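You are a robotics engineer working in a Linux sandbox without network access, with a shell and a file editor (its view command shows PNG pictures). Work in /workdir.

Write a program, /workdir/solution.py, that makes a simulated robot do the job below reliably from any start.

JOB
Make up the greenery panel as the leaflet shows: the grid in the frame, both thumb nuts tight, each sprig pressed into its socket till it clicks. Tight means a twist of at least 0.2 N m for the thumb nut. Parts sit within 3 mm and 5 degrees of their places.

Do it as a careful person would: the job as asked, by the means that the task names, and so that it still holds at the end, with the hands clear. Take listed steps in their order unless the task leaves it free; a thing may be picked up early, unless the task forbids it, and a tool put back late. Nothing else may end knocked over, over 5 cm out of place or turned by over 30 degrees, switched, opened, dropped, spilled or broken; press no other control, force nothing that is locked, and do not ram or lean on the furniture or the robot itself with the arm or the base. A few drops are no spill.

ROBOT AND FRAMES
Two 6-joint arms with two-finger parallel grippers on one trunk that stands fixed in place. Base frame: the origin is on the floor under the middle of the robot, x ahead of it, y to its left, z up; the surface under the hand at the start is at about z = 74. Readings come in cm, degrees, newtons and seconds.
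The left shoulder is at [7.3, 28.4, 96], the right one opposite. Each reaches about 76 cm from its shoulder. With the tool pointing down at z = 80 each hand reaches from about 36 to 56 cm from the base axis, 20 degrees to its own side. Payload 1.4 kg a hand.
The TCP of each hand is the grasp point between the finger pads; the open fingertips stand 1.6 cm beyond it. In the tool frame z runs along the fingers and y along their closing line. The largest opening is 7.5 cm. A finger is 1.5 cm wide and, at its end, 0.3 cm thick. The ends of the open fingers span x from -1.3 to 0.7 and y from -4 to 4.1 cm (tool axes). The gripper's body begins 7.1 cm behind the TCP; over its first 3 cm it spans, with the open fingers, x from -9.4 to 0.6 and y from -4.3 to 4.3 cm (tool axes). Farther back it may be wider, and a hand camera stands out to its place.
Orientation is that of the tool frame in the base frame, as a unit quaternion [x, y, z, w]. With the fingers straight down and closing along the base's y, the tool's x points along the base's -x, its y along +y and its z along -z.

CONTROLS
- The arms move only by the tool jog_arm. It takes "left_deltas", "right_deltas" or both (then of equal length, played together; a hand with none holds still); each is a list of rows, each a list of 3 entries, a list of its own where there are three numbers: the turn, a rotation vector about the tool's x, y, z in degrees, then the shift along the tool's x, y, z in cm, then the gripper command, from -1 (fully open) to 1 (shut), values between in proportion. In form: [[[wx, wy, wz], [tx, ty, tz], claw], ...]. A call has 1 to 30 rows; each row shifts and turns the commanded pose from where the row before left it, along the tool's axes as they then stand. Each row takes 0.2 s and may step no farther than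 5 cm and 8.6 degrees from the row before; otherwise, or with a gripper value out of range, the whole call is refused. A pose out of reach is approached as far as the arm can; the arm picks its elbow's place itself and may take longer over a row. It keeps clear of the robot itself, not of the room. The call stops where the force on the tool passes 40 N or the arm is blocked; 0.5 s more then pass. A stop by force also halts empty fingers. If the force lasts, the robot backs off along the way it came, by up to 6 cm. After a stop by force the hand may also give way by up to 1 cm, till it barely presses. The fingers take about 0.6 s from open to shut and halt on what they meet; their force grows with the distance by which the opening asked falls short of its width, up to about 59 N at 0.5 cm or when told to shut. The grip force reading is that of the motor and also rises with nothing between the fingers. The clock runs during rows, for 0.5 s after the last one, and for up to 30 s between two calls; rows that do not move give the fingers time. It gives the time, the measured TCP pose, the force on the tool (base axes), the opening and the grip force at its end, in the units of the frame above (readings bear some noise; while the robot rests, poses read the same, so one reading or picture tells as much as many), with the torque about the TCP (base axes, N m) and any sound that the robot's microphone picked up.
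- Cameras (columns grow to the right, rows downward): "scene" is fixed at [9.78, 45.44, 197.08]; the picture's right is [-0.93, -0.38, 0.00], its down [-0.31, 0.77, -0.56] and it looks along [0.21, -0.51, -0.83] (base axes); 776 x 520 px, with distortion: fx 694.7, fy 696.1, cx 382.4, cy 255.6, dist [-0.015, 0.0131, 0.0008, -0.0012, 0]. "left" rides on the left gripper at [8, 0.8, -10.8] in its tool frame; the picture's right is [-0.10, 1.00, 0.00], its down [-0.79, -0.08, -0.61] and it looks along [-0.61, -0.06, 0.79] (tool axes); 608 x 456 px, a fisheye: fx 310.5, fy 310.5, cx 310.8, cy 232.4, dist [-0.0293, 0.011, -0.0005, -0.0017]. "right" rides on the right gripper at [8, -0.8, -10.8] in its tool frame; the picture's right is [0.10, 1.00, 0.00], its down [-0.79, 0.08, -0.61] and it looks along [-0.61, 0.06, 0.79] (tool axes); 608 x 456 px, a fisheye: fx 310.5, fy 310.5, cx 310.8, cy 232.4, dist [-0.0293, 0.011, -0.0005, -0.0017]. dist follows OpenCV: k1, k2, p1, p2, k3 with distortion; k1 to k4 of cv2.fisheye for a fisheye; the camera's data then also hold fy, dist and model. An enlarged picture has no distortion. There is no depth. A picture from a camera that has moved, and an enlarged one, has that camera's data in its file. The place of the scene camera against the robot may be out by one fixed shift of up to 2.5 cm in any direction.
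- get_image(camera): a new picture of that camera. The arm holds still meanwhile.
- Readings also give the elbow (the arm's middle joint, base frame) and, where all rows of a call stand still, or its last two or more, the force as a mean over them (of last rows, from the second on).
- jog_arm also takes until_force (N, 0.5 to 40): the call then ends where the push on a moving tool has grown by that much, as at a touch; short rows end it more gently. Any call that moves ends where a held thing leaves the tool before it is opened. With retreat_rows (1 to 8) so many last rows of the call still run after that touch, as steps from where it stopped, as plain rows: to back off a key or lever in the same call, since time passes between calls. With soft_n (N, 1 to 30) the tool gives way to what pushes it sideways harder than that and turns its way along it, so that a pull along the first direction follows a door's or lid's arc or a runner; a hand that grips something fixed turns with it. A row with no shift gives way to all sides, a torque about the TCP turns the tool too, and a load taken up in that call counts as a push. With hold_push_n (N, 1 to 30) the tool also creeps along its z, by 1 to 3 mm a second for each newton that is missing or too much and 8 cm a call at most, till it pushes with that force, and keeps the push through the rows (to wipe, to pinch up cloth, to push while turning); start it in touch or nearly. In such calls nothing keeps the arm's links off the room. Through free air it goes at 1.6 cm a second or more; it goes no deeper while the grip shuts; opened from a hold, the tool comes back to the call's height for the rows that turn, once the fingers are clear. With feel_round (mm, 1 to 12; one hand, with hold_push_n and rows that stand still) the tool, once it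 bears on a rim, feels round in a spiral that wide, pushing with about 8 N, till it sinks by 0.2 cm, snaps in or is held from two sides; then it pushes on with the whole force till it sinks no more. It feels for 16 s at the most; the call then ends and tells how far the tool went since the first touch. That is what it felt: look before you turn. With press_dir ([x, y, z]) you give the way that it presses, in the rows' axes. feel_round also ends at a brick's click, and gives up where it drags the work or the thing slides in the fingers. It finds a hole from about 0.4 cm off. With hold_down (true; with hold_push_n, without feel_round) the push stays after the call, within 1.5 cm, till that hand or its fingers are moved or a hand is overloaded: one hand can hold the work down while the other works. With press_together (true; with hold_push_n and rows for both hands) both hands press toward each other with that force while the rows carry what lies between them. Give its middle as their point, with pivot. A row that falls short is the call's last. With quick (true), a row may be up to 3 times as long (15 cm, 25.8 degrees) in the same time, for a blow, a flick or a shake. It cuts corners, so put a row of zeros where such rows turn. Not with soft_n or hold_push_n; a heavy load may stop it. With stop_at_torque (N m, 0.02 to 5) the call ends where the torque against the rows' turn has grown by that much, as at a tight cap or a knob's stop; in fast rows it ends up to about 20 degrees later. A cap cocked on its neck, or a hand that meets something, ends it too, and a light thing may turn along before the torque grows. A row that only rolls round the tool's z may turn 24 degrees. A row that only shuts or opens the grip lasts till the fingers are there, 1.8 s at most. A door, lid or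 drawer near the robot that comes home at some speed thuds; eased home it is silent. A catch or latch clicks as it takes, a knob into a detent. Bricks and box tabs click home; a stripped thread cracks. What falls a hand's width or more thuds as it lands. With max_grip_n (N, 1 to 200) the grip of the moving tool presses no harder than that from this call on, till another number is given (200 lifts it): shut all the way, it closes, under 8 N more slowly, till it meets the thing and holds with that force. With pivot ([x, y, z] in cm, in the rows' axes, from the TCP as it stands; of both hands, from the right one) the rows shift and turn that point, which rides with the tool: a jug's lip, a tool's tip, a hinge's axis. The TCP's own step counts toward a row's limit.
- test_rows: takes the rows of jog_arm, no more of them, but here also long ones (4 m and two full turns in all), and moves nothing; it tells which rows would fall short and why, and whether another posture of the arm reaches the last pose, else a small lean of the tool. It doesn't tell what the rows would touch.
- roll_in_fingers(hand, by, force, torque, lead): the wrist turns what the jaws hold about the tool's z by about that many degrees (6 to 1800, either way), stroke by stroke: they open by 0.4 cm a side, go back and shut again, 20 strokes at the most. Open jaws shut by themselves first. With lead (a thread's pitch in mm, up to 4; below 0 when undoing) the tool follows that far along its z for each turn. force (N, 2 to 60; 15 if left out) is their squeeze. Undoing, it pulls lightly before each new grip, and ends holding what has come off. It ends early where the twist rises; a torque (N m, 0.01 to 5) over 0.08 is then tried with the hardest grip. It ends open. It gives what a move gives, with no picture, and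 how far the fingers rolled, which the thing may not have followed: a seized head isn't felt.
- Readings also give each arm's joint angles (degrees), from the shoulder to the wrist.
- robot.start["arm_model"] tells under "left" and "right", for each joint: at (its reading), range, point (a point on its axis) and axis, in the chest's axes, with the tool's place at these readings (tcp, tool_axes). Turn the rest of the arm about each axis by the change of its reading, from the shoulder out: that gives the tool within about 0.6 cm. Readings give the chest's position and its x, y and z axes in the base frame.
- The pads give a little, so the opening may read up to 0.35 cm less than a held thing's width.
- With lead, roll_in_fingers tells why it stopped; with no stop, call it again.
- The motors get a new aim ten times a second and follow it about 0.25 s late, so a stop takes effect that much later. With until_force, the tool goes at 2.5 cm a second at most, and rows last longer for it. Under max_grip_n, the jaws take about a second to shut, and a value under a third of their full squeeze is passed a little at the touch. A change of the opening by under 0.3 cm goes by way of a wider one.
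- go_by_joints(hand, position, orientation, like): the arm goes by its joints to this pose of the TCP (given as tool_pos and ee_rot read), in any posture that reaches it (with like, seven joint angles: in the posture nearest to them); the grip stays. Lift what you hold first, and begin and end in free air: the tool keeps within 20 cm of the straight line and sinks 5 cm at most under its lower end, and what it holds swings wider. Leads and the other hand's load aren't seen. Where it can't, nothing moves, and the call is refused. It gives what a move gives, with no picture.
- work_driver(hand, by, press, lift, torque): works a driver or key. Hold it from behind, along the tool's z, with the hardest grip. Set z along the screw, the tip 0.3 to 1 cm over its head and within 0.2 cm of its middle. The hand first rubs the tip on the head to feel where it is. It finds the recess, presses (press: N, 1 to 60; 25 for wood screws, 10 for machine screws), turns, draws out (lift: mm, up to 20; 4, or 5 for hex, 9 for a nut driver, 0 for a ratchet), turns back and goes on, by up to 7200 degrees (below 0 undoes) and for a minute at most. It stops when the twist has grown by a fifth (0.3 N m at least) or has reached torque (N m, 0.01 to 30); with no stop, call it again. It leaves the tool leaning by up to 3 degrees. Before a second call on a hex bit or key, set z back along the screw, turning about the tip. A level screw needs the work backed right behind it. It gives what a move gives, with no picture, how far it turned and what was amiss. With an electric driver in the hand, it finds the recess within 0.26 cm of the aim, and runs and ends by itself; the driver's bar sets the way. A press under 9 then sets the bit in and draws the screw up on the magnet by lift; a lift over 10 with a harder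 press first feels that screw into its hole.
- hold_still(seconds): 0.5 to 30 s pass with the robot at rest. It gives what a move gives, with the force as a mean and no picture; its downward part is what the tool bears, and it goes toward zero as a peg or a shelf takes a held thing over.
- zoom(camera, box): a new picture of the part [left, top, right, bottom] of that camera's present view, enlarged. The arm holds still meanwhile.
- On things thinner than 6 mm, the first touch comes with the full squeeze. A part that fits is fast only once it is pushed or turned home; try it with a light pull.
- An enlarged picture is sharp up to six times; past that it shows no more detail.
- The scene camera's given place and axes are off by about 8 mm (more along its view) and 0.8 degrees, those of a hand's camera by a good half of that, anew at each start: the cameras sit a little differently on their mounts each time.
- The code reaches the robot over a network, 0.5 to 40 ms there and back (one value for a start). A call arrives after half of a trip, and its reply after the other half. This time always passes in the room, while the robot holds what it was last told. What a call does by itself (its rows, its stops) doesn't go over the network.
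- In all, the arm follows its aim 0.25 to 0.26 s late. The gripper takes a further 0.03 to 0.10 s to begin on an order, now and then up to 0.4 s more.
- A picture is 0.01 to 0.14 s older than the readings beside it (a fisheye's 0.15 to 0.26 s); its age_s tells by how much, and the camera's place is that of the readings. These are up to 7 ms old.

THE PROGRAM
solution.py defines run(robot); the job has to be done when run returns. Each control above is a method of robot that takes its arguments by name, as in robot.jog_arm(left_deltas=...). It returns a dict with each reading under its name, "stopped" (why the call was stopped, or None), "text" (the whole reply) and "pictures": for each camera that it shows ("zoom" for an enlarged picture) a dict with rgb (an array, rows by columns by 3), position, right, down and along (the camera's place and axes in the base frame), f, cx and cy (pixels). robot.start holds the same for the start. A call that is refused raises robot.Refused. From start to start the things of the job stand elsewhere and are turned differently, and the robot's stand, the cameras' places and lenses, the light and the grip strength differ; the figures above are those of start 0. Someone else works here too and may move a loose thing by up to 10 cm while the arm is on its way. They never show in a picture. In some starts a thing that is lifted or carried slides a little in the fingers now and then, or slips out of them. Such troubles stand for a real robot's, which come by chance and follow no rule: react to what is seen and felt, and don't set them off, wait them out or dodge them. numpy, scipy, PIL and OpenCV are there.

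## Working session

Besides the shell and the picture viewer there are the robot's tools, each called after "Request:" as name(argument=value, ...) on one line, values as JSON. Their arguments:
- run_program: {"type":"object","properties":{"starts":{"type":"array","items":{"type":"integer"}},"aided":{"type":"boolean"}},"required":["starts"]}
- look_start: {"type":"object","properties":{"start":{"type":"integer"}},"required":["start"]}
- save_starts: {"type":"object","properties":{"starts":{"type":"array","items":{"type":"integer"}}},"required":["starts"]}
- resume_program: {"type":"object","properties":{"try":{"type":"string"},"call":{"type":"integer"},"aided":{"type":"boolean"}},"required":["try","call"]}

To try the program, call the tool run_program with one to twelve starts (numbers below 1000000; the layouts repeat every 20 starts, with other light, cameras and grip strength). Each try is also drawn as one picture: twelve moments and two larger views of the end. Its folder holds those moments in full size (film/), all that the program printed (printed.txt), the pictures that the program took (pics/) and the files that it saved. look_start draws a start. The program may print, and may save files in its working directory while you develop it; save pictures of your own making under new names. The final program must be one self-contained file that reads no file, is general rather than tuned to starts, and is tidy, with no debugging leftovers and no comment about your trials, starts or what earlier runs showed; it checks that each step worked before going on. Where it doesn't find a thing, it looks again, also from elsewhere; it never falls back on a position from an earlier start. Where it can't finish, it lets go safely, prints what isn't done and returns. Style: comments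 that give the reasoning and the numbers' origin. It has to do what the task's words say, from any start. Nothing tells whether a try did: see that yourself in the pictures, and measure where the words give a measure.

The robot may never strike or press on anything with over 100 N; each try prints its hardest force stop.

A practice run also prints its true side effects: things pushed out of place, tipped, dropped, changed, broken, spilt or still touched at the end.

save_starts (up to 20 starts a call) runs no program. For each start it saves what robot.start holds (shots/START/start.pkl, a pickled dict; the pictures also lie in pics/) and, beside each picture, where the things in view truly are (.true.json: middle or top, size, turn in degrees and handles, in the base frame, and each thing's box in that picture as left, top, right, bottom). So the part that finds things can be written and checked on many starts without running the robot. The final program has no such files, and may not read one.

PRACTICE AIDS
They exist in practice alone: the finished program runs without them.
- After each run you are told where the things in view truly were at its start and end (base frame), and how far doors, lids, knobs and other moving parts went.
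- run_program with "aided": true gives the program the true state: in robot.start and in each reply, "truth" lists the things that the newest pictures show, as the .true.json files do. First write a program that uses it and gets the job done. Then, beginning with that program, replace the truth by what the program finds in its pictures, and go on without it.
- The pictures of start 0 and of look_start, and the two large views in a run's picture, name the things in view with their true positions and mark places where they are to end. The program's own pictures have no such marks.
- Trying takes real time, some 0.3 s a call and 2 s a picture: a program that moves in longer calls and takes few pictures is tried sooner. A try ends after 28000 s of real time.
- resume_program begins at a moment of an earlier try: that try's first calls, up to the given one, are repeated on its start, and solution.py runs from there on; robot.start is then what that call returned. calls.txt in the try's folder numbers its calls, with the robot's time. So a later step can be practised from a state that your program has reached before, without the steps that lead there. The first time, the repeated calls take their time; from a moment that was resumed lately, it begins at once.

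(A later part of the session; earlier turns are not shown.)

Request:
run_program(starts=[174,175,176,177,178,179,180,181,182,183])

```text
start 174: the program ran to its end; ended at 1333 s after 889 calls; force stops 0; side effects: none; picture: runs/051_start174/film.png
truly, at the start (base frame, cm): lattice grid middle [46.1, 26.2, 74.9], turned -106.0 degrees; thumb nut middle [30.0, 1.8, 75.0], turned 99.0 degrees; thumb nut middle [34.8, 7.7, 75.0], turned 103.0 degrees; boxwood sprig middle [53.3, -45.2, 76.7], turned -82.0 degrees; purple flower sprig middle [51.7, -26.6, 75.7], turned 117.0 degrees; yellow grass sprig middle [28.2, -22.7, 76.7], turned -20.0 degrees; boxwood sprig middle [61.4, -42.3, 76.7], turned -100.0 degrees; yellow grass sprig middle [44.5, -38.6, 76.7], turned -98.0 degrees; white flower sprig middle [30.8, -44.8, 76.7], turned 70.0 degrees; yellow grass sprig middle [73.9, -34.4, 76.7], turned -168.0 degrees; boxwood sprig middle [31.7, -36.3, 77.1], turned -90.0 degrees; yellow grass sprig middle [44.4, -44.9, 76.7], turned -97.0 degrees; purple flower sprig middle [38.8, -27.1, 76.7], turned -46.0 degrees; boxwood sprig middle [59.9, -27.2, 76.7], turned -50.0 degrees; sprig holder middle [45.2, -33.0, 74.8], turned -90.0 degrees; purple tier middle [35.7, -55.0, 76.5], turned -90.0 degrees
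truly, at the end (base frame, cm): lattice grid middle [49.2, -7.9, 75.8], turned -90.0 degrees; thumb nut middle [49.2, 3.2, 76.7], turned 162.0 degrees; thumb nut middle [49.1, -19.2, 76.7], turned 168.0 degrees; boxwood sprig middle [55.1, -18.2, 78.3], turned 27.0 degrees; purple flower sprig middle [55.1, -4.6, 78.3], turned 22.0 degrees; yellow grass sprig middle [55.1, -11.4, 78.3], turned 61.0 degrees; boxwood sprig middle [43.4, 2.3, 78.3], turned -11.0 degrees; yellow grass sprig middle [49.2, -14.7, 78.3], turned -137.0 degrees; white flower sprig middle [49.2, -7.9, 78.3], turned -140.0 degrees; yellow grass sprig middle [43.3, -4.5, 78.3], turned -166.0 degrees; boxwood sprig middle [43.3, -18.1, 78.3], turned -90.0 degrees; yellow grass sprig middle [49.3, -1.1, 78.3], turned 64.0 degrees; purple flower sprig middle [43.3, -11.3, 78.3], turned 44.0 degrees; boxwood sprig middle [55.2, 2.2, 78.3], turned -39.0 degrees; brown box right lid wing middle [32.5, 54.9, 74.1], turned to 0.0 degrees (shut 90.0, open 0.0); purple tier middle [35.7, -55.0, 76.5], turned -90.0 degrees
truly, parts that move: brown box lid flap turns from 90 (shut) to 0 (open) degrees: 0 at the start, 0 to 0 on the way, 0 at the end; brown box right lid wing turns from 90 (shut) to 0 (open) degrees: 0 at the start, 0 to 0 on the way, 0 at the end; brown box lid turns from 90 (shut) to 0 (open) degrees: 0 at the start, 0 to 0 on the way, 0 at the end
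The panel is made up.

start 175: the program ran to its end; ended at 1154 s after 746 calls; force stops 0; side effects: none; picture: runs/051_start175/film.png
truly, at the start (base frame, cm): lattice grid middle [42.5, 7.3, 74.9], turned -89.0 degrees; thumb nut middle [24.3, -31.5, 75.0], turned 4.0 degrees; thumb nut middle [39.4, -9.3, 75.0], turned -143.0 degrees; boxwood sprig middle [33.7, -62.0, 76.7], turned 179.0 degrees; purple flower sprig middle [37.9, -49.7, 77.1], turned -90.0 degrees; yellow grass sprig middle [23.9, -21.1, 76.7], turned -119.0 degrees; boxwood sprig middle [62.1, -49.6, 76.7], turned 94.0 degrees; yellow grass sprig middle [39.9, -64.7, 76.7], turned -2.0 degrees; white flower sprig middle [21.2, -62.9, 76.7], turned -13.0 degrees; yellow grass sprig middle [59.5, -57.8, 76.7], turned -12.0 degrees; boxwood sprig middle [21.7, -56.3, 77.1], turned -90.0 degrees; yellow grass sprig middle [17.5, -48.3, 76.7], turned -150.0 degrees; purple flower sprig middle [27.1, -49.7, 77.1], turned -90.0 degrees; boxwood sprig middle [21.0, -37.6, 76.7], turned 108.0 degrees; wall frame middle [39.2, -28.0, 75.3], turned -90.0 degrees; sprig holder middle [35.2, -53.0, 74.8], turned -90.0 degrees
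truly, at the end (base frame, cm): lattice grid middle [39.2, -28.1, 75.8], turned 89.0 degrees; thumb nut middle [39.1, -39.3, 76.7], turned 19.0 degrees; thumb nut middle [39.3, -16.9, 76.7], turned -74.0 degrees; boxwood sprig middle [45.2, -18.0, 78.3], turned 17.0 degrees; purple flower sprig middle [33.3, -31.5, 78.3], turned -149.0 degrees; yellow grass sprig middle [39.3, -21.3, 78.3], turned 101.0 degrees; boxwood sprig middle [45.0, -38.4, 78.3], turned 44.0 degrees; yellow grass sprig middle [45.1, -31.6, 78.3], turned 77.0 degrees; white flower sprig middle [39.2, -28.1, 78.3], turned 56.0 degrees; yellow grass sprig middle [39.2, -34.9, 78.3], turned 97.0 degrees; boxwood sprig middle [33.4, -17.9, 78.3], turned 10.0 degrees; yellow grass sprig middle [33.4, -24.7, 78.3], turned -20.0 degrees; purple flower sprig middle [45.2, -24.8, 78.3], turned 30.0 degrees; boxwood sprig middle [33.2, -38.3, 78.3], turned 108.0 degrees; brown box right back ear middle [21.5, 46.0, 74.1], turned to 0.0 degrees (shut 90.0, open 0.0); brown box right lid wing middle [22.5, 34.9, 74.1], turned to 0.0 degrees (shut 90.0, open 0.0)
truly, parts that move: brown box lid flap turns from 90 (shut) to 0 (open) degrees: 0 at the start, 0 to 0 on the way, 0 at the end; brown box lid turns from 90 (shut) to 0 (open) degrees: 0 at the start, 0 to 0 on the way, 0 at the end; brown box left lid wing turns from 90 (shut) to 0 (open) degrees: 0 at the start, 0 to 0 on the way, 0 at the end; brown box left back ear turns from 90 (shut) to 0 (open) degrees: 0 at the start, 0 to 0 on the way, 0 at the end; brown box back wall turns from 90 (shut) to 0 (open) degrees: -0 at the start, -0 to -0 on the way, -0 at the end; brown box right back ear turns from 90 (shut) to 0 (open) degrees: 0 at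 the start, 0 to 0 on the way, 0 at the end; brown box right lid wing turns from 90 (shut) to 0 (open) degrees: 0 at the start, 0 to 0 on the way, 0 at the end
The panel is made up.

start 176: the program ran to its end; ended at 1506 s after 1064 calls; force stops 0; side effects: none; picture: runs/051_start176/film.png
truly, at the start (base frame, cm): lattice grid middle [52.7, 32.7, 74.9], turned 76.0 degrees; thumb nut middle [31.6, 13.1, 75.0], turned 62.0 degrees; thumb nut middle [31.4, -14.4, 75.0], turned 23.0 degrees; boxwood sprig middle [37.4, -30.5, 77.1], turned -91.0 degrees; purple flower sprig middle [42.9, -24.0, 77.1], turned 111.0 degrees; yellow grass sprig middle [52.6, -38.8, 76.7], turned 43.0 degrees; boxwood sprig middle [53.5, -30.9, 77.1], turned -91.0 degrees; yellow grass sprig middle [67.7, -34.2, 76.7], turned 42.0 degrees; white flower sprig middle [35.8, -19.3, 76.8], turned -100.0 degrees; yellow grass sprig middle [59.1, -24.4, 77.1], turned -91.0 degrees; boxwood sprig middle [44.1, -36.6, 76.7], turned 101.0 degrees; yellow grass sprig middle [35.7, -38.2, 76.7], turned 60.0 degrees; purple flower sprig middle [63.4, -7.0, 76.7], turned -79.0 degrees; boxwood sprig middle [53.7, -24.3, 77.1], turned -91.0 degrees; purple tier middle [35.7, -50.0, 76.5], turned -90.0 degrees; wall frame middle [49.2, -3.0, 75.3], turned -90.0 degrees
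truly, at the end (base frame, cm): lattice grid middle [49.1, -3.1, 75.8], turned 90.0 degrees; thumb nut middle [49.1, 8.2, 76.7], turned 126.0 degrees; thumb nut middle [49.1, -14.2, 76.7], turned 69.0 degrees; boxwood sprig middle [43.1, -13.2, 78.3], turned 29.0 degrees; purple flower sprig middle [55.0, 0.3, 78.3], turned 51.0 degrees; yellow grass sprig middle [49.2, 3.7, 78.3], turned -177.0 degrees; boxwood sprig middle [54.9, -13.3, 78.3], turned -32.0 degrees; yellow grass sprig middle [49.0, -9.9, 78.3], turned 83.0 degrees; white flower sprig middle [49.1, -3.1, 78.3], turned 60.0 degrees; yellow grass sprig middle [43.2, 0.4, 78.3], turned -22.0 degrees; boxwood sprig middle [55.1, 7.1, 78.3], turned -119.0 degrees; yellow grass sprig middle [55.0, -6.5, 78.3], turned 180.0 degrees; purple flower sprig middle [43.2, -6.4, 78.3], turned -46.0 degrees; boxwood sprig middle [43.3, 7.2, 78.3], turned -90.0 degrees; purple tier middle [35.7, -50.0, 76.5], turned -90.0 degrees; brown box right lid wing middle [32.5, 59.9, 74.1], turned to 0.0 degrees (shut 90.0, open 0.0)
truly, parts that move: brown box lid flap turns from 90 (shut) to 0 (open) degrees: 0 at the start, 0 to 0 on the way, 0 at the end; brown box right lid wing turns from 90 (shut) to 0 (open) degrees: 0 at the start, 0 to 0 on the way, 0 at the end
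The panel is made up.

start 177: the program ran to its end; ended at 1204 s after 818 calls; force stops 0; side effects: none; picture: runs/051_start177/film.png
truly, at the start (base frame, cm): lattice grid middle [41.3, 21.7, 74.9], turned -13.0 degrees; thumb nut middle [57.7, -1.3, 75.0], turned -24.0 degrees; thumb nut middle [28.7, -5.5, 75.0], turned 90.0 degrees; boxwood sprig middle [65.4, -40.0, 76.7], turned 65.0 degrees; purple flower sprig middle [56.2, -33.4, 76.7], turned 0.0 degrees; yellow grass sprig middle [24.6, -31.0, 76.7], turned 27.0 degrees; boxwood sprig middle [48.3, -41.3, 77.1], turned -90.0 degrees; yellow grass sprig middle [28.1, -21.1, 76.7], turned -173.0 degrees; white flower sprig middle [40.2, -31.4, 76.7], turned 0.0 degrees; yellow grass sprig middle [52.1, -49.0, 76.7], turned -147.0 degrees; boxwood sprig middle [24.8, -47.5, 76.7], turned 125.0 degrees; yellow grass sprig middle [34.1, -47.4, 76.7], turned -160.0 degrees; purple flower sprig middle [58.3, -40.3, 76.7], turned 10.0 degrees; boxwood sprig middle [48.3, -34.7, 77.1], turned -90.0 degrees; sprig holder middle [40.2, -38.0, 74.8], turned -90.0 degrees; wall frame middle [44.2, -13.0, 75.3], turned -90.0 degrees
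truly, at the end (base frame, cm): lattice grid middle [44.3, -13.1, 75.8], turned -90.0 degrees; thumb nut middle [44.2, -24.2, 76.7], turned -99.0 degrees; thumb nut middle [44.3, -1.8, 76.7], turned -178.0 degrees; boxwood sprig middle [38.4, -2.9, 78.3], turned 96.0 degrees; purple flower sprig middle [50.2, -9.7, 78.3], turned -30.0 degrees; yellow grass sprig middle [44.3, -19.9, 78.3], turned 166.0 degrees; boxwood sprig middle [38.4, -23.3, 78.3], turned -98.0 degrees; yellow grass sprig middle [50.2, -16.5, 78.3], turned -102.0 degrees; white flower sprig middle [44.3, -13.1, 78.3], turned 140.0 degrees; yellow grass sprig middle [44.3, -6.3, 78.3], turned -6.0 degrees; boxwood sprig middle [50.2, -2.9, 78.3], turned -56.0 degrees; yellow grass sprig middle [38.4, -9.7, 78.3], turned -51.0 degrees; purple flower sprig middle [38.4, -16.5, 78.3], turned 90.0 degrees; boxwood sprig middle [50.2, -23.3, 78.3], turned -109.0 degrees; brown box right lid wing middle [27.5, 49.9, 74.1], turned to 0.0 degrees (shut 90.0, open 0.0); brown box lid flap middle [37.2, 40.0, 74.1], turned to 0.0 degrees (shut 90.0, open 0.0)
truly, parts that move: brown box lid flap turns from 90 (shut) to 0 (open) degrees: 0 at the start, 0 to 0 on the way, 0 at the end; brown box right lid wing turns from 90 (shut) to 0 (open) degrees: 0 at the start, 0 to 0 on the way, 0 at the end
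The panel is made up.

start 178: the program ran to its end; ended at 1136 s after 757 calls; force stops 0; side effects: none; picture: runs/051_start178/film.png
truly, at the start (base frame, cm): lattice grid middle [40.8, 11.7, 74.9], turned 137.0 degrees; thumb nut middle [28.7, -9.3, 75.0], turned -157.0 degrees; thumb nut middle [24.1, -27.4, 75.0], turned -108.0 degrees; boxwood sprig middle [60.6, -58.1, 76.7], turned -112.0 degrees; purple flower sprig middle [33.9, -59.1, 76.7], turned 112.0 degrees; yellow grass sprig middle [26.7, -38.6, 76.7], turned 97.0 degrees; boxwood sprig middle [36.7, -41.7, 76.7], turned 92.0 degrees; yellow grass sprig middle [47.1, -59.2, 76.7], turned 86.0 degrees; white flower sprig middle [23.2, -58.1, 76.7], turned -92.0 degrees; yellow grass sprig middle [29.3, -20.2, 76.7], turned -161.0 degrees; boxwood sprig middle [26.7, -51.3, 77.1], turned -90.0 degrees; yellow grass sprig middle [56.2, -46.9, 76.7], turned -160.0 degrees; purple flower sprig middle [30.4, -31.4, 76.7], turned 90.0 degrees; boxwood sprig middle [48.3, -44.7, 77.1], turned -90.0 degrees; purple tier middle [30.7, -70.0, 76.5], turned -90.0 degrees; drawer divider middle [43.2, -70.0, 76.1], turned -90.0 degrees
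truly, at the end (base frame, cm): lattice grid middle [44.1, -23.0, 75.8], turned 90.0 degrees; thumb nut middle [44.1, -34.1, 76.7], turned -133.0 degrees; thumb nut middle [44.2, -11.7, 76.7], turned -10.0 degrees; boxwood sprig middle [38.2, -33.2, 78.3], turned -22.0 degrees; purple flower sprig middle [38.2, -26.4, 78.3], turned -158.0 degrees; yellow grass sprig middle [50.0, -26.4, 78.3], turned -143.0 degrees; boxwood sprig middle [50.1, -12.8, 78.3], turned -158.0 degrees; yellow grass sprig middle [44.1, -16.2, 78.3], turned -115.0 degrees; white flower sprig middle [44.1, -23.0, 78.3], turned 27.0 degrees; yellow grass sprig middle [44.1, -29.8, 78.3], turned -161.0 degrees; boxwood sprig middle [38.3, -12.8, 78.3], turned 20.0 degrees; yellow grass sprig middle [38.2, -19.6, 78.3], turned -130.0 degrees; purple flower sprig middle [50.0, -19.6, 78.3], turned 41.0 degrees; boxwood sprig middle [50.0, -33.2, 78.3], turned -89.0 degrees; brown box right lid wing middle [27.5, 39.9, 74.1], turned to 0.0 degrees (shut 90.0, open 0.0); brown box right back ear middle [26.5, 51.0, 74.1], turned to 0.0 degrees (shut 90.0, open 0.0)
truly, parts that move: brown box lid flap turns from 90 (shut) to 0 (open) degrees: 0 at the start, 0 to 0 on the way, 0 at the end; brown box right lid wing turns from 90 (shut) to 0 (open) degrees: 0 at the start, 0 to 0 on the way, 0 at the end; brown box lid turns from 90 (shut) to 0 (open) degrees: 0 at the start, 0 to 0 on the way, 0 at the end; brown box back wall turns from 90 (shut) to 0 (open) degrees: -0 at the start, -0 to -0 on the way, -0 at the end; brown box right back ear turns from 90 (shut) to 0 (open) degrees: 0 at the start, 0 to 0 on the way, 0 at the end
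The panel is made up.

start 179: the program ran to its end; ended at 1596 s after 1101 calls; force stops 0; side effects: none; picture: runs/051_start179/film.png
truly, at the start (base frame, cm): lattice grid middle [22.1, 48.7, 74.9], turned 40.0 degrees; thumb nut middle [23.7, 3.9, 75.0], turned 178.0 degrees; thumb nut middle [55.9, -18.3, 75.0], turned -75.0 degrees; boxwood sprig middle [51.9, -13.6, 77.1], turned -45.0 degrees; purple flower sprig middle [54.9, -1.3, 77.1], turned -45.0 degrees; yellow grass sprig middle [35.6, -11.2, 76.7], turned 52.0 degrees; boxwood sprig middle [66.5, -8.5, 76.7], turned 122.0 degrees; yellow grass sprig middle [59.5, -5.9, 77.1], turned -45.0 degrees; white flower sprig middle [74.2, 13.2, 76.7], turned 89.0 degrees; yellow grass sprig middle [40.3, -2.0, 76.7], turned 33.0 degrees; boxwood sprig middle [41.6, -16.1, 76.7], turned -74.0 degrees; yellow grass sprig middle [61.4, -14.2, 76.7], turned 33.0 degrees; purple flower sprig middle [32.2, -0.3, 76.7], turned 176.0 degrees; boxwood sprig middle [73.3, -2.1, 76.7], turned 32.0 degrees; wall frame middle [40.4, 15.0, 75.3], turned -45.0 degrees; leaflet middle [58.3, 38.5, 87.3], turned -38.0 degrees
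truly, at the end (base frame, cm): lattice grid middle [40.4, 14.9, 75.8], turned -45.0 degrees; thumb nut middle [32.5, 23.0, 76.7], turned 153.0 degrees; thumb nut middle [48.2, 7.0, 76.7], turned -122.0 degrees; boxwood sprig middle [29.0, 18.0, 78.3], turned 105.0 degrees; purple flower sprig middle [38.6, 8.4, 78.3], turned -5.0 degrees; yellow grass sprig middle [46.9, 16.7, 78.3], turned 142.0 degrees; boxwood sprig middle [51.7, 11.9, 78.3], turned 162.0 degrees; yellow grass sprig middle [33.8, 13.2, 78.3], turned 14.0 degrees; white flower sprig middle [40.4, 14.9, 78.3], turned 119.0 degrees; yellow grass sprig middle [45.2, 10.1, 78.3], turned -169.0 degrees; boxwood sprig middle [37.3, 26.3, 78.3], turned -32.0 degrees; yellow grass sprig middle [35.6, 19.8, 78.3], turned 152.0 degrees; purple flower sprig middle [42.1, 21.5, 78.3], turned -115.0 degrees; boxwood sprig middle [43.4, 3.6, 78.3], turned 48.0 degrees; leaflet middle [58.3, 38.5, 87.3], turned -38.0 degrees; wall frame middle [40.4, 15.0, 75.3], turned -45.0 degrees
truly, parts that move: brown box lid flap turns from 90 (shut) to 0 (open) degrees: 0 at the start, 0 to 0 on the way, 0 at the end; brown box left lid wing turns from 90 (shut) to 0 (open) degrees: 0 at the start, 0 to 0 on the way, 0 at the end
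boxwood sprig 4: the boxwood sprig does not click
The panel is made up.

start 180: the program ran to its end; ended at 1351 s after 894 calls; force stops 0; side effects: none; picture: runs/051_start180/film.png
truly, at the start (base frame, cm): lattice grid middle [33.5, 7.9, 74.9], turned 166.0 degrees; thumb nut middle [52.9, -20.1, 75.0], turned -101.0 degrees; thumb nut middle [45.5, -8.5, 75.0], turned -46.0 degrees; boxwood sprig middle [19.4, -61.2, 76.7], turned 84.0 degrees; purple flower sprig middle [40.7, -46.0, 76.0], turned -112.0 degrees; yellow grass sprig middle [23.2, -24.3, 76.7], turned 147.0 degrees; boxwood sprig middle [43.3, -56.3, 77.1], turned -90.0 degrees; yellow grass sprig middle [43.1, -63.9, 76.7], turned 93.0 degrees; white flower sprig middle [17.7, -51.4, 76.7], turned -16.0 degrees; yellow grass sprig middle [55.3, -51.9, 76.7], turned 165.0 degrees; boxwood sprig middle [22.5, -35.9, 76.7], turned 11.0 degrees; yellow grass sprig middle [27.8, -68.4, 76.8], turned 0.0 degrees; purple flower sprig middle [55.0, -61.3, 76.7], turned 136.0 degrees; boxwood sprig middle [53.0, -42.7, 76.7], turned -97.0 degrees; purple tier middle [25.7, -75.0, 76.5], turned -90.0 degrees; sprig holder middle [35.2, -53.0, 74.8], turned -90.0 degrees
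truly, at the end (base frame, cm): lattice grid middle [39.1, -28.0, 75.8], turned 89.0 degrees; thumb nut middle [39.3, -16.8, 76.7], turned -79.0 degrees; thumb nut middle [39.1, -39.2, 76.7], turned -46.0 degrees; boxwood sprig middle [45.2, -17.9, 78.3], turned -137.0 degrees; purple flower sprig middle [33.2, -31.3, 78.3], turned 104.0 degrees; yellow grass sprig middle [39.2, -21.2, 78.3], turned 27.0 degrees; boxwood sprig middle [33.1, -38.1, 78.3], turned 80.0 degrees; yellow grass sprig middle [45.0, -31.5, 78.3], turned -168.0 degrees; white flower sprig middle [39.1, -28.0, 78.3], turned 84.0 degrees; yellow grass sprig middle [33.3, -24.5, 78.3], turned 175.0 degrees; boxwood sprig middle [44.9, -38.3, 78.3], turned 121.0 degrees; yellow grass sprig middle [39.1, -34.8, 78.3], turned -54.0 degrees; purple flower sprig middle [45.1, -24.7, 78.3], turned -165.0 degrees; boxwood sprig middle [33.4, -17.7, 78.3], turned -67.0 degrees; brown box right back ear middle [21.5, 46.0, 74.1], turned to 0.0 degrees (shut 90.0, open 0.0); brown box right lid wing middle [22.5, 34.9, 74.1], turned to 0.0 degrees (shut 90.0, open 0.0)
truly, parts that move: brown box lid flap turns from 90 (shut) to 0 (open) degrees: 0 at the start, 0 to 0 on the way, 0 at the end; brown box lid turns from 90 (shut) to 0 (open) degrees: 0 at the start, 0 to 0 on the way, 0 at the end; brown box right back ear turns from 90 (shut) to 0 (open) degrees: 0 at the start, 0 to 0 on the way, 0 at the end; brown box right lid wing turns from 90 (shut) to 0 (open) degrees: 0 at the start, 0 to 0 on the way, 0 at the end; brown box back wall turns from 90 (shut) to 0 (open) degrees: -0 at the start, -0 to -0 on the way, -0 at the end
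The panel is made up.

start 181: the program ran to its end; ended at 1188 s after 780 calls; force stops 0; side effects: none; picture: runs/051_start181/film.png
truly, at the start (base frame, cm): lattice grid middle [36.9, 7.1, 74.9], turned -143.0 degrees; thumb nut middle [21.1, -45.9, 75.0], turned 174.0 degrees; thumb nut middle [57.3, -31.0, 75.0], turned -90.0 degrees; boxwood sprig middle [34.5, -58.0, 76.7], turned -152.0 degrees; purple flower sprig middle [36.0, -43.3, 76.8], turned -135.0 degrees; yellow grass sprig middle [26.7, -44.7, 77.1], turned -90.0 degrees; boxwood sprig middle [58.2, -58.5, 76.7], turned 65.0 degrees; yellow grass sprig middle [42.9, -51.3, 77.1], turned -90.0 degrees; white flower sprig middle [25.8, -20.0, 76.7], turned 79.0 degrees; yellow grass sprig middle [64.7, -45.8, 76.7], turned -45.0 degrees; boxwood sprig middle [26.7, -51.3, 77.1], turned -90.0 degrees; yellow grass sprig middle [27.1, -28.2, 76.7], turned -141.0 degrees; purple flower sprig middle [49.4, -59.2, 76.7], turned 111.0 degrees; boxwood sprig middle [55.8, -42.7, 76.7], turned 60.0 degrees; sprig holder middle [40.2, -48.0, 74.8], turned -90.0 degrees; wall frame middle [44.2, -23.0, 75.3], turned -90.0 degrees
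truly, at the end (base frame, cm): lattice grid middle [44.2, -23.0, 75.8], turned 89.0 degrees; thumb nut middle [44.3, -11.8, 76.7], turned -52.0 degrees; thumb nut middle [44.1, -34.2, 76.7], turned -145.0 degrees; boxwood sprig middle [50.3, -12.9, 78.3], turned -22.0 degrees; purple flower sprig middle [38.3, -26.3, 78.3], turned -98.0 degrees; yellow grass sprig middle [50.1, -26.5, 78.3], turned 40.0 degrees; boxwood sprig middle [38.2, -33.1, 78.3], turned 165.0 degrees; yellow grass sprig middle [38.4, -19.5, 78.3], turned 0.0 degrees; white flower sprig middle [44.2, -23.0, 78.3], turned 60.0 degrees; yellow grass sprig middle [44.1, -29.8, 78.3], turned 34.0 degrees; boxwood sprig middle [38.5, -12.7, 78.3], turned 30.0 degrees; yellow grass sprig middle [44.3, -16.2, 78.3], turned -11.0 degrees; purple flower sprig middle [50.2, -19.7, 78.3], turned -159.0 degrees; boxwood sprig middle [50.0, -33.3, 78.3], turned 31.0 degrees; brown box right lid wing middle [27.5, 39.9, 74.1], turned to 0.0 degrees (shut 90.0, open 0.0); brown box right back ear middle [26.5, 51.0, 74.1], turned to 0.0 degrees (shut 90.0, open 0.0)
truly, parts that move: brown box lid flap turns from 90 (shut) to 0 (open) degrees: 0 at the start, 0 to 0 on the way, 0 at the end; brown box right lid wing turns from 90 (shut) to 0 (open) degrees: 0 at the start, 0 to 0 on the way, 0 at the end; brown box lid turns from 90 (shut) to 0 (open) degrees: 0 at the start, 0 to 0 on the way, 0 at the end; brown box right back ear turns from 90 (shut) to 0 (open) degrees: 0 at the start, 0 to 0 on the way, 0 at the end
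The panel is made up.

start 182: the program ran to its end; ended at 1238 s after 835 calls; force stops 0; side effects: none; picture: runs/051_start182/film.png
truly, at the start (base frame, cm): lattice grid middle [47.6, 14.5, 74.9], turned 4.0 degrees; thumb nut middle [25.6, -16.8, 75.0], turned 49.0 degrees; thumb nut middle [26.8, -30.5, 75.0], turned 127.0 degrees; boxwood sprig middle [34.9, -57.5, 76.7], turned 102.0 degrees; purple flower sprig middle [25.1, -59.4, 76.7], turned -110.0 degrees; yellow grass sprig middle [30.7, -23.5, 76.7], turned -174.0 degrees; boxwood sprig middle [58.2, -38.5, 76.7], turned -91.0 degrees; yellow grass sprig middle [22.5, -44.6, 76.7], turned -154.0 degrees; white flower sprig middle [36.4, -42.0, 76.7], turned 114.0 degrees; yellow grass sprig middle [57.6, -46.4, 76.7], turned -77.0 degrees; boxwood sprig middle [26.7, -51.3, 77.1], turned -90.0 degrees; yellow grass sprig middle [23.6, -36.6, 76.7], turned 12.0 degrees; purple flower sprig middle [47.9, -58.7, 76.7], turned 26.0 degrees; boxwood sprig middle [59.7, -52.9, 76.7], turned -4.0 degrees; wall frame middle [44.2, -23.0, 75.3], turned -90.0 degrees; purple tier middle [30.7, -70.0, 76.5], turned -90.0 degrees
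truly, at the end (base frame, cm): lattice grid middle [44.2, -23.0, 75.8], turned -90.0 degrees; thumb nut middle [44.1, -34.2, 76.7], turned 75.0 degrees; thumb nut middle [44.2, -11.8, 76.7], turned -130.0 degrees; boxwood sprig middle [50.2, -12.8, 78.3], turned -129.0 degrees; purple flower sprig middle [38.3, -26.4, 78.3], turned -9.0 degrees; yellow grass sprig middle [38.4, -19.6, 78.3], turned -145.0 degrees; boxwood sprig middle [50.1, -33.2, 78.3], turned -21.0 degrees; yellow grass sprig middle [44.3, -16.2, 78.3], turned 36.0 degrees; white flower sprig middle [44.2, -23.0, 78.3], turned -107.0 degrees; yellow grass sprig middle [44.2, -29.8, 78.3], turned -26.0 degrees; boxwood sprig middle [38.3, -33.2, 78.3], turned 89.0 degrees; yellow grass sprig middle [50.1, -26.4, 78.3], turned 122.0 degrees; purple flower sprig middle [50.2, -19.6, 78.3], turned 125.0 degrees; boxwood sprig middle [38.4, -12.8, 78.3], turned 26.0 degrees; brown box right back ear middle [26.5, 51.0, 74.1], turned to 0.0 degrees (shut 90.0, open 0.0); brown box lid middle [37.2, 40.2, 74.1], turned to 0.0 degrees (shut 90.0, open 0.0)
truly, parts that move: brown box lid flap turns from 90 (shut) to 0 (open) degrees: 0 at the start, 0 to 0 on the way, 0 at the end; brown box right lid wing turns from 90 (shut) to 0 (open) degrees: 0 at the start, 0 to 0 on the way, 0 at the end; brown box lid turns from 90 (shut) to 0 (open) degrees: 0 at the start, 0 to 0 on the way, 0 at the end; brown box left lid wing turns from 90 (shut) to 0 (open) degrees: 0 at the start, 0 to 0 on the way, 0 at the end; brown box back wall turns from 90 (shut) to 0 (open) degrees: -0 at the start, -0 to -0 on the way, -0 at the end; brown box right back ear turns from 90 (shut) to 0 (open) degrees: 0 at the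 start, 0 to 0 on the way, 0 at the end
The panel is made up.

start 183: the program ran to its end; ended at 1332 s after 908 calls; force stops 0; side effects: none; picture: runs/051_start183/film.png
truly, at the start (base frame, cm): lattice grid middle [47.7, 7.2, 74.9], turned 1.0 degrees; thumb nut middle [39.6, -9.7, 75.0], turned -117.0 degrees; thumb nut middle [28.9, -33.5, 75.0], turned -34.0 degrees; boxwood sprig middle [44.3, -64.9, 76.7], turned -80.0 degrees; purple flower sprig middle [37.6, -46.9, 76.2], turned 36.0 degrees; yellow grass sprig middle [30.8, -47.0, 76.7], turned -117.0 degrees; boxwood sprig middle [29.7, -39.6, 76.7], turned 114.0 degrees; yellow grass sprig middle [62.6, -63.4, 76.7], turned 127.0 degrees; white flower sprig middle [34.8, -20.9, 76.7], turned -106.0 degrees; yellow grass sprig middle [70.1, -54.7, 76.7], turned -46.0 degrees; boxwood sprig middle [30.1, -27.8, 76.7], turned 99.0 degrees; yellow grass sprig middle [42.5, -56.3, 77.1], turned -90.0 degrees; purple flower sprig middle [37.8, -63.3, 76.7], turned 95.0 degrees; boxwood sprig middle [28.8, -62.2, 76.7], turned -160.0 degrees; wall frame middle [49.2, -28.0, 75.3], turned -90.0 degrees; brown box lid flap middle [42.2, 25.0, 74.1], turned to 0.0 degrees (shut 90.0, open 0.0)
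truly, at the end (base frame, cm): lattice grid middle [49.3, -28.1, 75.8], turned -91.0 degrees; thumb nut middle [49.3, -16.8, 76.7], turned -33.0 degrees; thumb nut middle [49.1, -39.2, 76.7], turned -10.0 degrees; boxwood sprig middle [43.5, -17.8, 78.3], turned 0.0 degrees; purple flower sprig middle [55.2, -24.7, 78.3], turned 12.0 degrees; yellow grass sprig middle [55.1, -31.5, 78.3], turned 13.0 degrees; boxwood sprig middle [55.3, -17.9, 78.3], turned -144.0 degrees; yellow grass sprig middle [49.2, -34.9, 78.3], turned -172.0 degrees; white flower sprig middle [49.3, -28.1, 78.3], turned -67.0 degrees; yellow grass sprig middle [43.4, -24.6, 78.3], turned 53.0 degrees; boxwood sprig middle [43.3, -38.2, 78.3], turned -141.0 degrees; yellow grass sprig middle [49.3, -21.3, 78.3], turned 80.0 degrees; purple flower sprig middle [43.3, -31.4, 78.3], turned -144.0 degrees; boxwood sprig middle [55.1, -38.3, 78.3], turned -10.0 degrees; brown box right back ear middle [31.5, 46.0, 74.1], turned to 0.0 degrees (shut 90.0, open 0.0); brown box right lid wing middle [32.5, 34.9, 74.1], turned to 0.0 degrees (shut 90.0, open 0.0)
truly, parts that move: brown box lid flap turns from 90 (shut) to 0 (open) degrees: 0 at the start, 0 to 0 on the way, 0 at the end; brown box right lid wing turns from 90 (shut) to 0 (open) degrees: 0 at the start, 0 to 0 on the way, 0 at the end; brown box lid turns from 90 (shut) to 0 (open) degrees: 0 at the start, 0 to 0 on the way, 0 at the end; brown box back wall turns from 90 (shut) to 0 (open) degrees: -0 at the start, -0 to -0 on the way, -0 at the end; brown box right side turns from 90 (shut) to 0 (open) degrees: -0 at the start, -0 to -0 on the way, -0 at the end; brown box right back ear turns from 90 (shut) to 0 (open) degrees: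 0 at the start, 0 to 0 on the way, 0 at the end
The panel is made up.
```

View /workdir/runs/051_start179/film.png

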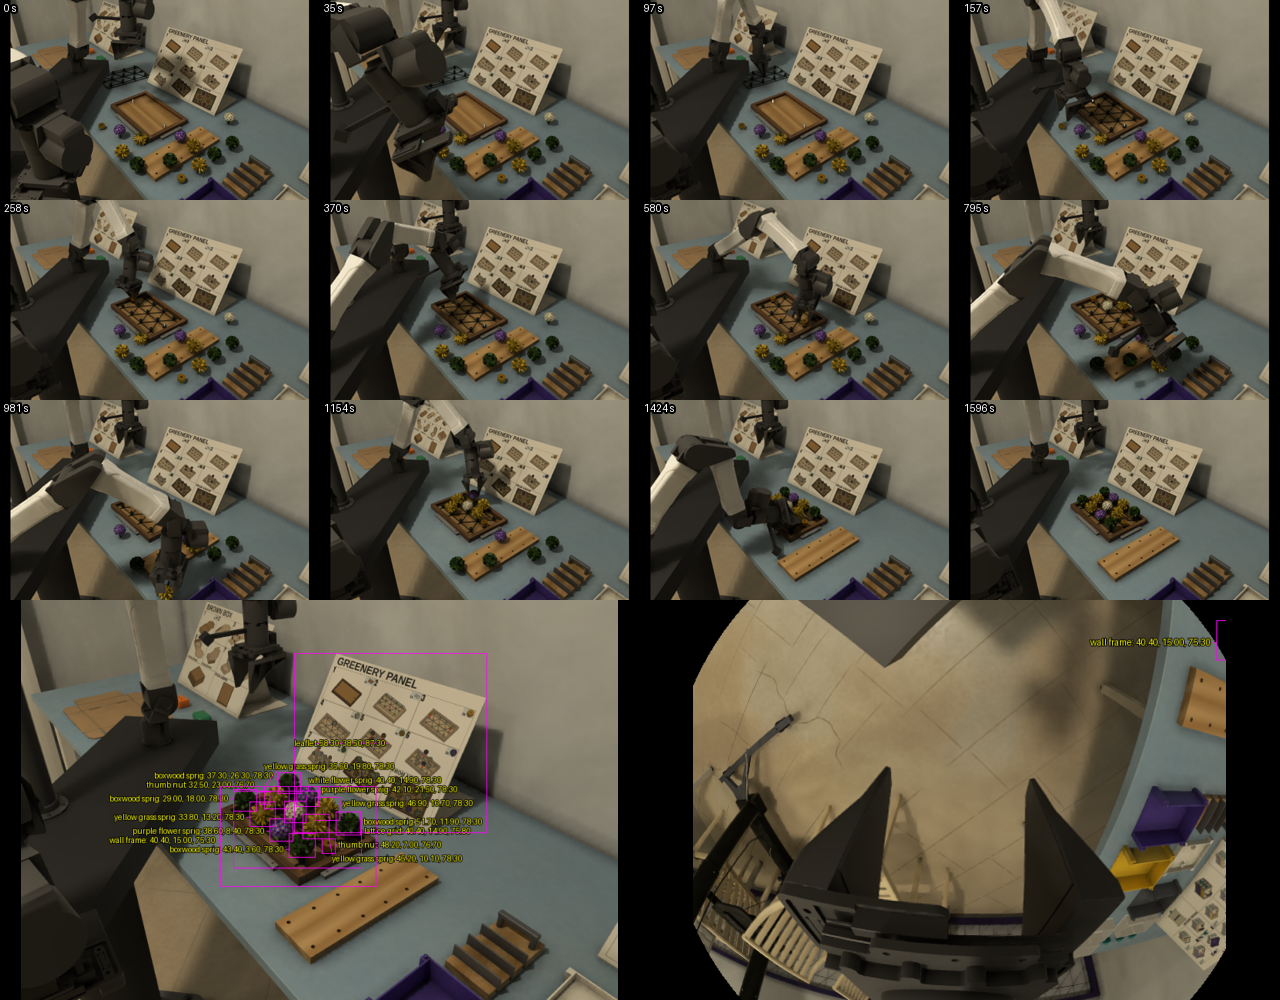

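```bash
cd /workdir; ls runs/051_start179 runs/051_start179/film; head -c 1500 runs/051_start179/calls.txt; echo; tail -5 runs/051_start179/calls.txt; cat src/20_parts.py; cmp solution.py dev/final_051.py && echo same
```

```text
runs/051_start179:
calls.txt
film
film.png
pics
printed.txt
solution.py

runs/051_start179/film:
00_0s.png
01_35s.png
02_97s.png
03_157s.png
04_258s.png
05_370s.png
06_580s.png
07_795s.png
08_981s.png
09_1154s.png
10_1424s.png
11_1596s.png
1 1.6 s jog_arm
2 2.3 s jog_arm
3 2.3 s get_image
4 4.5 s jog_arm
5 5.3 s jog_arm
6 5.3 s get_image
7 8.2 s jog_arm
8 8.9 s jog_arm
9 8.9 s get_image
10 10.9 s jog_arm
11 11.6 s jog_arm
12 11.6 s get_image
13 13.5 s jog_arm
14 14.2 s jog_arm
15 14.3 s get_image
16 16.6 s jog_arm
17 17.3 s jog_arm
18 17.3 s get_image
19 19.1 s jog_arm
20 19.8 s jog_arm
21 19.8 s get_image
22 23.1 s jog_arm
23 23.8 s jog_arm
24 23.8 s get_image
25 25.9 s jog_arm
26 26.6 s jog_arm
27 26.6 s get_image
28 29.6 s jog_arm
29 30.3 s jog_arm
30 30.3 s get_image
31 32.2 s jog_arm
32 32.9 s jog_arm
33 33.0 s get_image
34 35.0 s jog_arm
35 35.7 s jog_arm
36 35.7 s get_image
37 38.1 s jog_arm
38 38.8 s jog_arm
39 38.8 s get_image
40 40.5 s jog_arm
41 41.2 s jog_arm
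42 41.3 s get_image
43 57.3 s jog_arm
44 58.0 s jog_arm
45 58.0 s get_image
46 63.8 s jog_arm
47 64.6 s jog_arm
48 64.6 s get_image
49 71.8 s jog_arm
50 72.6 s jog_arm
51 72.6 s get_image
52 76.9 s jog_arm
53 77.7 s jog_arm
54 77.7 s get_image
55 83.6 s jog_arm
56 84.3 s jog_arm
57 84.3 s get_image
58 85.7 s jog_arm
59 91.4 s jog_arm
60 92.1 s jog_arm
61 92.1 s get_image
62 93.7 s jog_arm
63 94.5 s jog_arm
64 94.5 s get_image
65 95.7 s jog_arm
66 96.4 s jog_arm
67 97.5 s jog_arm
68 99.0 s jog_arm
69 99.7 s jog_arm
70 99.7 s get_image
71 101.5 s jog_arm
72 108.1 s jog_arm
73 109.0 s jog_arm
74 109.7 s jog_arm
75 109.7 s zoom
76 109.7 s zoom
77 109.7 s get_image
78 110.8 s jog_arm
79 111.5 s jog_arm
80 112.2 s jog_arm
81 113.0 s jog_arm
82 113.7 
1097 1587.6 s jog_arm
1098 1588.3 s jog_arm
1099 1588.3 s get_image
1100 1595.5 s jog_arm
1101 1596.2 s jog_arm
# ---------------------------------------------------------------------------
# The parts. Sizes were measured in enlarged pictures; each origin is the
# middle of the part's underside, with x along its long side.
# ---------------------------------------------------------------------------

TABLE = 74.0                       # height of the work surface, as the task gives it

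FRAME_OUTER = (14.5, 9.78)         # half length and half width
FRAME_INNER = (13.0, 8.26)
FRAME_RIM, FRAME_FLOOR = 2.08, 0.9  # heights of the rim and of the back board

PITCH, ROW = 6.8, 5.89             # the sockets form equilateral triangles
GRID_BORDER = (12.6, 7.9)          # middle lines of the outer bars
BAR = 0.31                         # width and height of a bar
SOCKET_RADIUS, SOCKET_TOP = 0.65, 1.77
STUD_X = 11.22                     # the eyes and the studs lie on the long middle line
STUD_RADIUS, STUD_TOP = 0.29, 2.7
EYE_RADIUS, EYE_TOP = 0.85, 0.8
NECK_RADIUS, BORE_RADIUS = 0.76, 0.315     # of a nut
NUT_REST = 58                      # its tilt when it lies on the rims of its head and its neck
STEM_RADIUS, STEM_LENGTH = 0.28, 1.2
COLLAR_RADIUS, COLLAR_LENGTH = 0.63, 1.0
SPRIG_HEIGHT = 3.85                # from the stem's tip to the middle of the head
SPRIG_REST = 57                    # its tilt when it lies on its head and the stem's tip
FLATNESS = np.array([1, 1, 0.83])  # a head is a flattened ball

# Nuts and sprigs have their origin in the middle of the head and z pointing away from the foot.
# Each kind: its colour, how many there are, the head's radius, and its middle over the foot.
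Kind = namedtuple("Kind", "name colour count radius height")
NUT = Kind("thumb nut", "yellow", 2, 1.25, 1.4)
WHITE = Kind("white sprig", "white", 1, 2.17, SPRIG_HEIGHT)
YELLOW = Kind("yellow sprig", "yellow", 4, 2.35, SPRIG_HEIGHT)
PURPLE = Kind("purple sprig", "purple", 2, 2.17, SPRIG_HEIGHT)
BOXWOOD = Kind("boxwood sprig", "boxwood", 4, 2.25, SPRIG_HEIGHT)

# The leaflet's steps 4 to 7 with the sockets of its view from above. The pattern is the
# same after half a turn, so it does not matter which way round the grid lies.
PLANTING = {
    WHITE: [(0, 0)],
    YELLOW: [(PITCH, 0), (-PITCH, 0), (PITCH / 2, ROW), (-PITCH / 2, -ROW)],
    PURPLE: [(-PITCH / 2, ROW), (PITCH / 2, -ROW)],
    BOXWOOD: [(1.5 * PITCH, ROW), (1.5 * PITCH, -ROW), (-1.5 * PITCH, ROW), (-1.5 * PITCH, -ROW)],
}
SOCKETS = np.array([socket for sockets in PLANTING.values() for socket in sockets], float)


same
```

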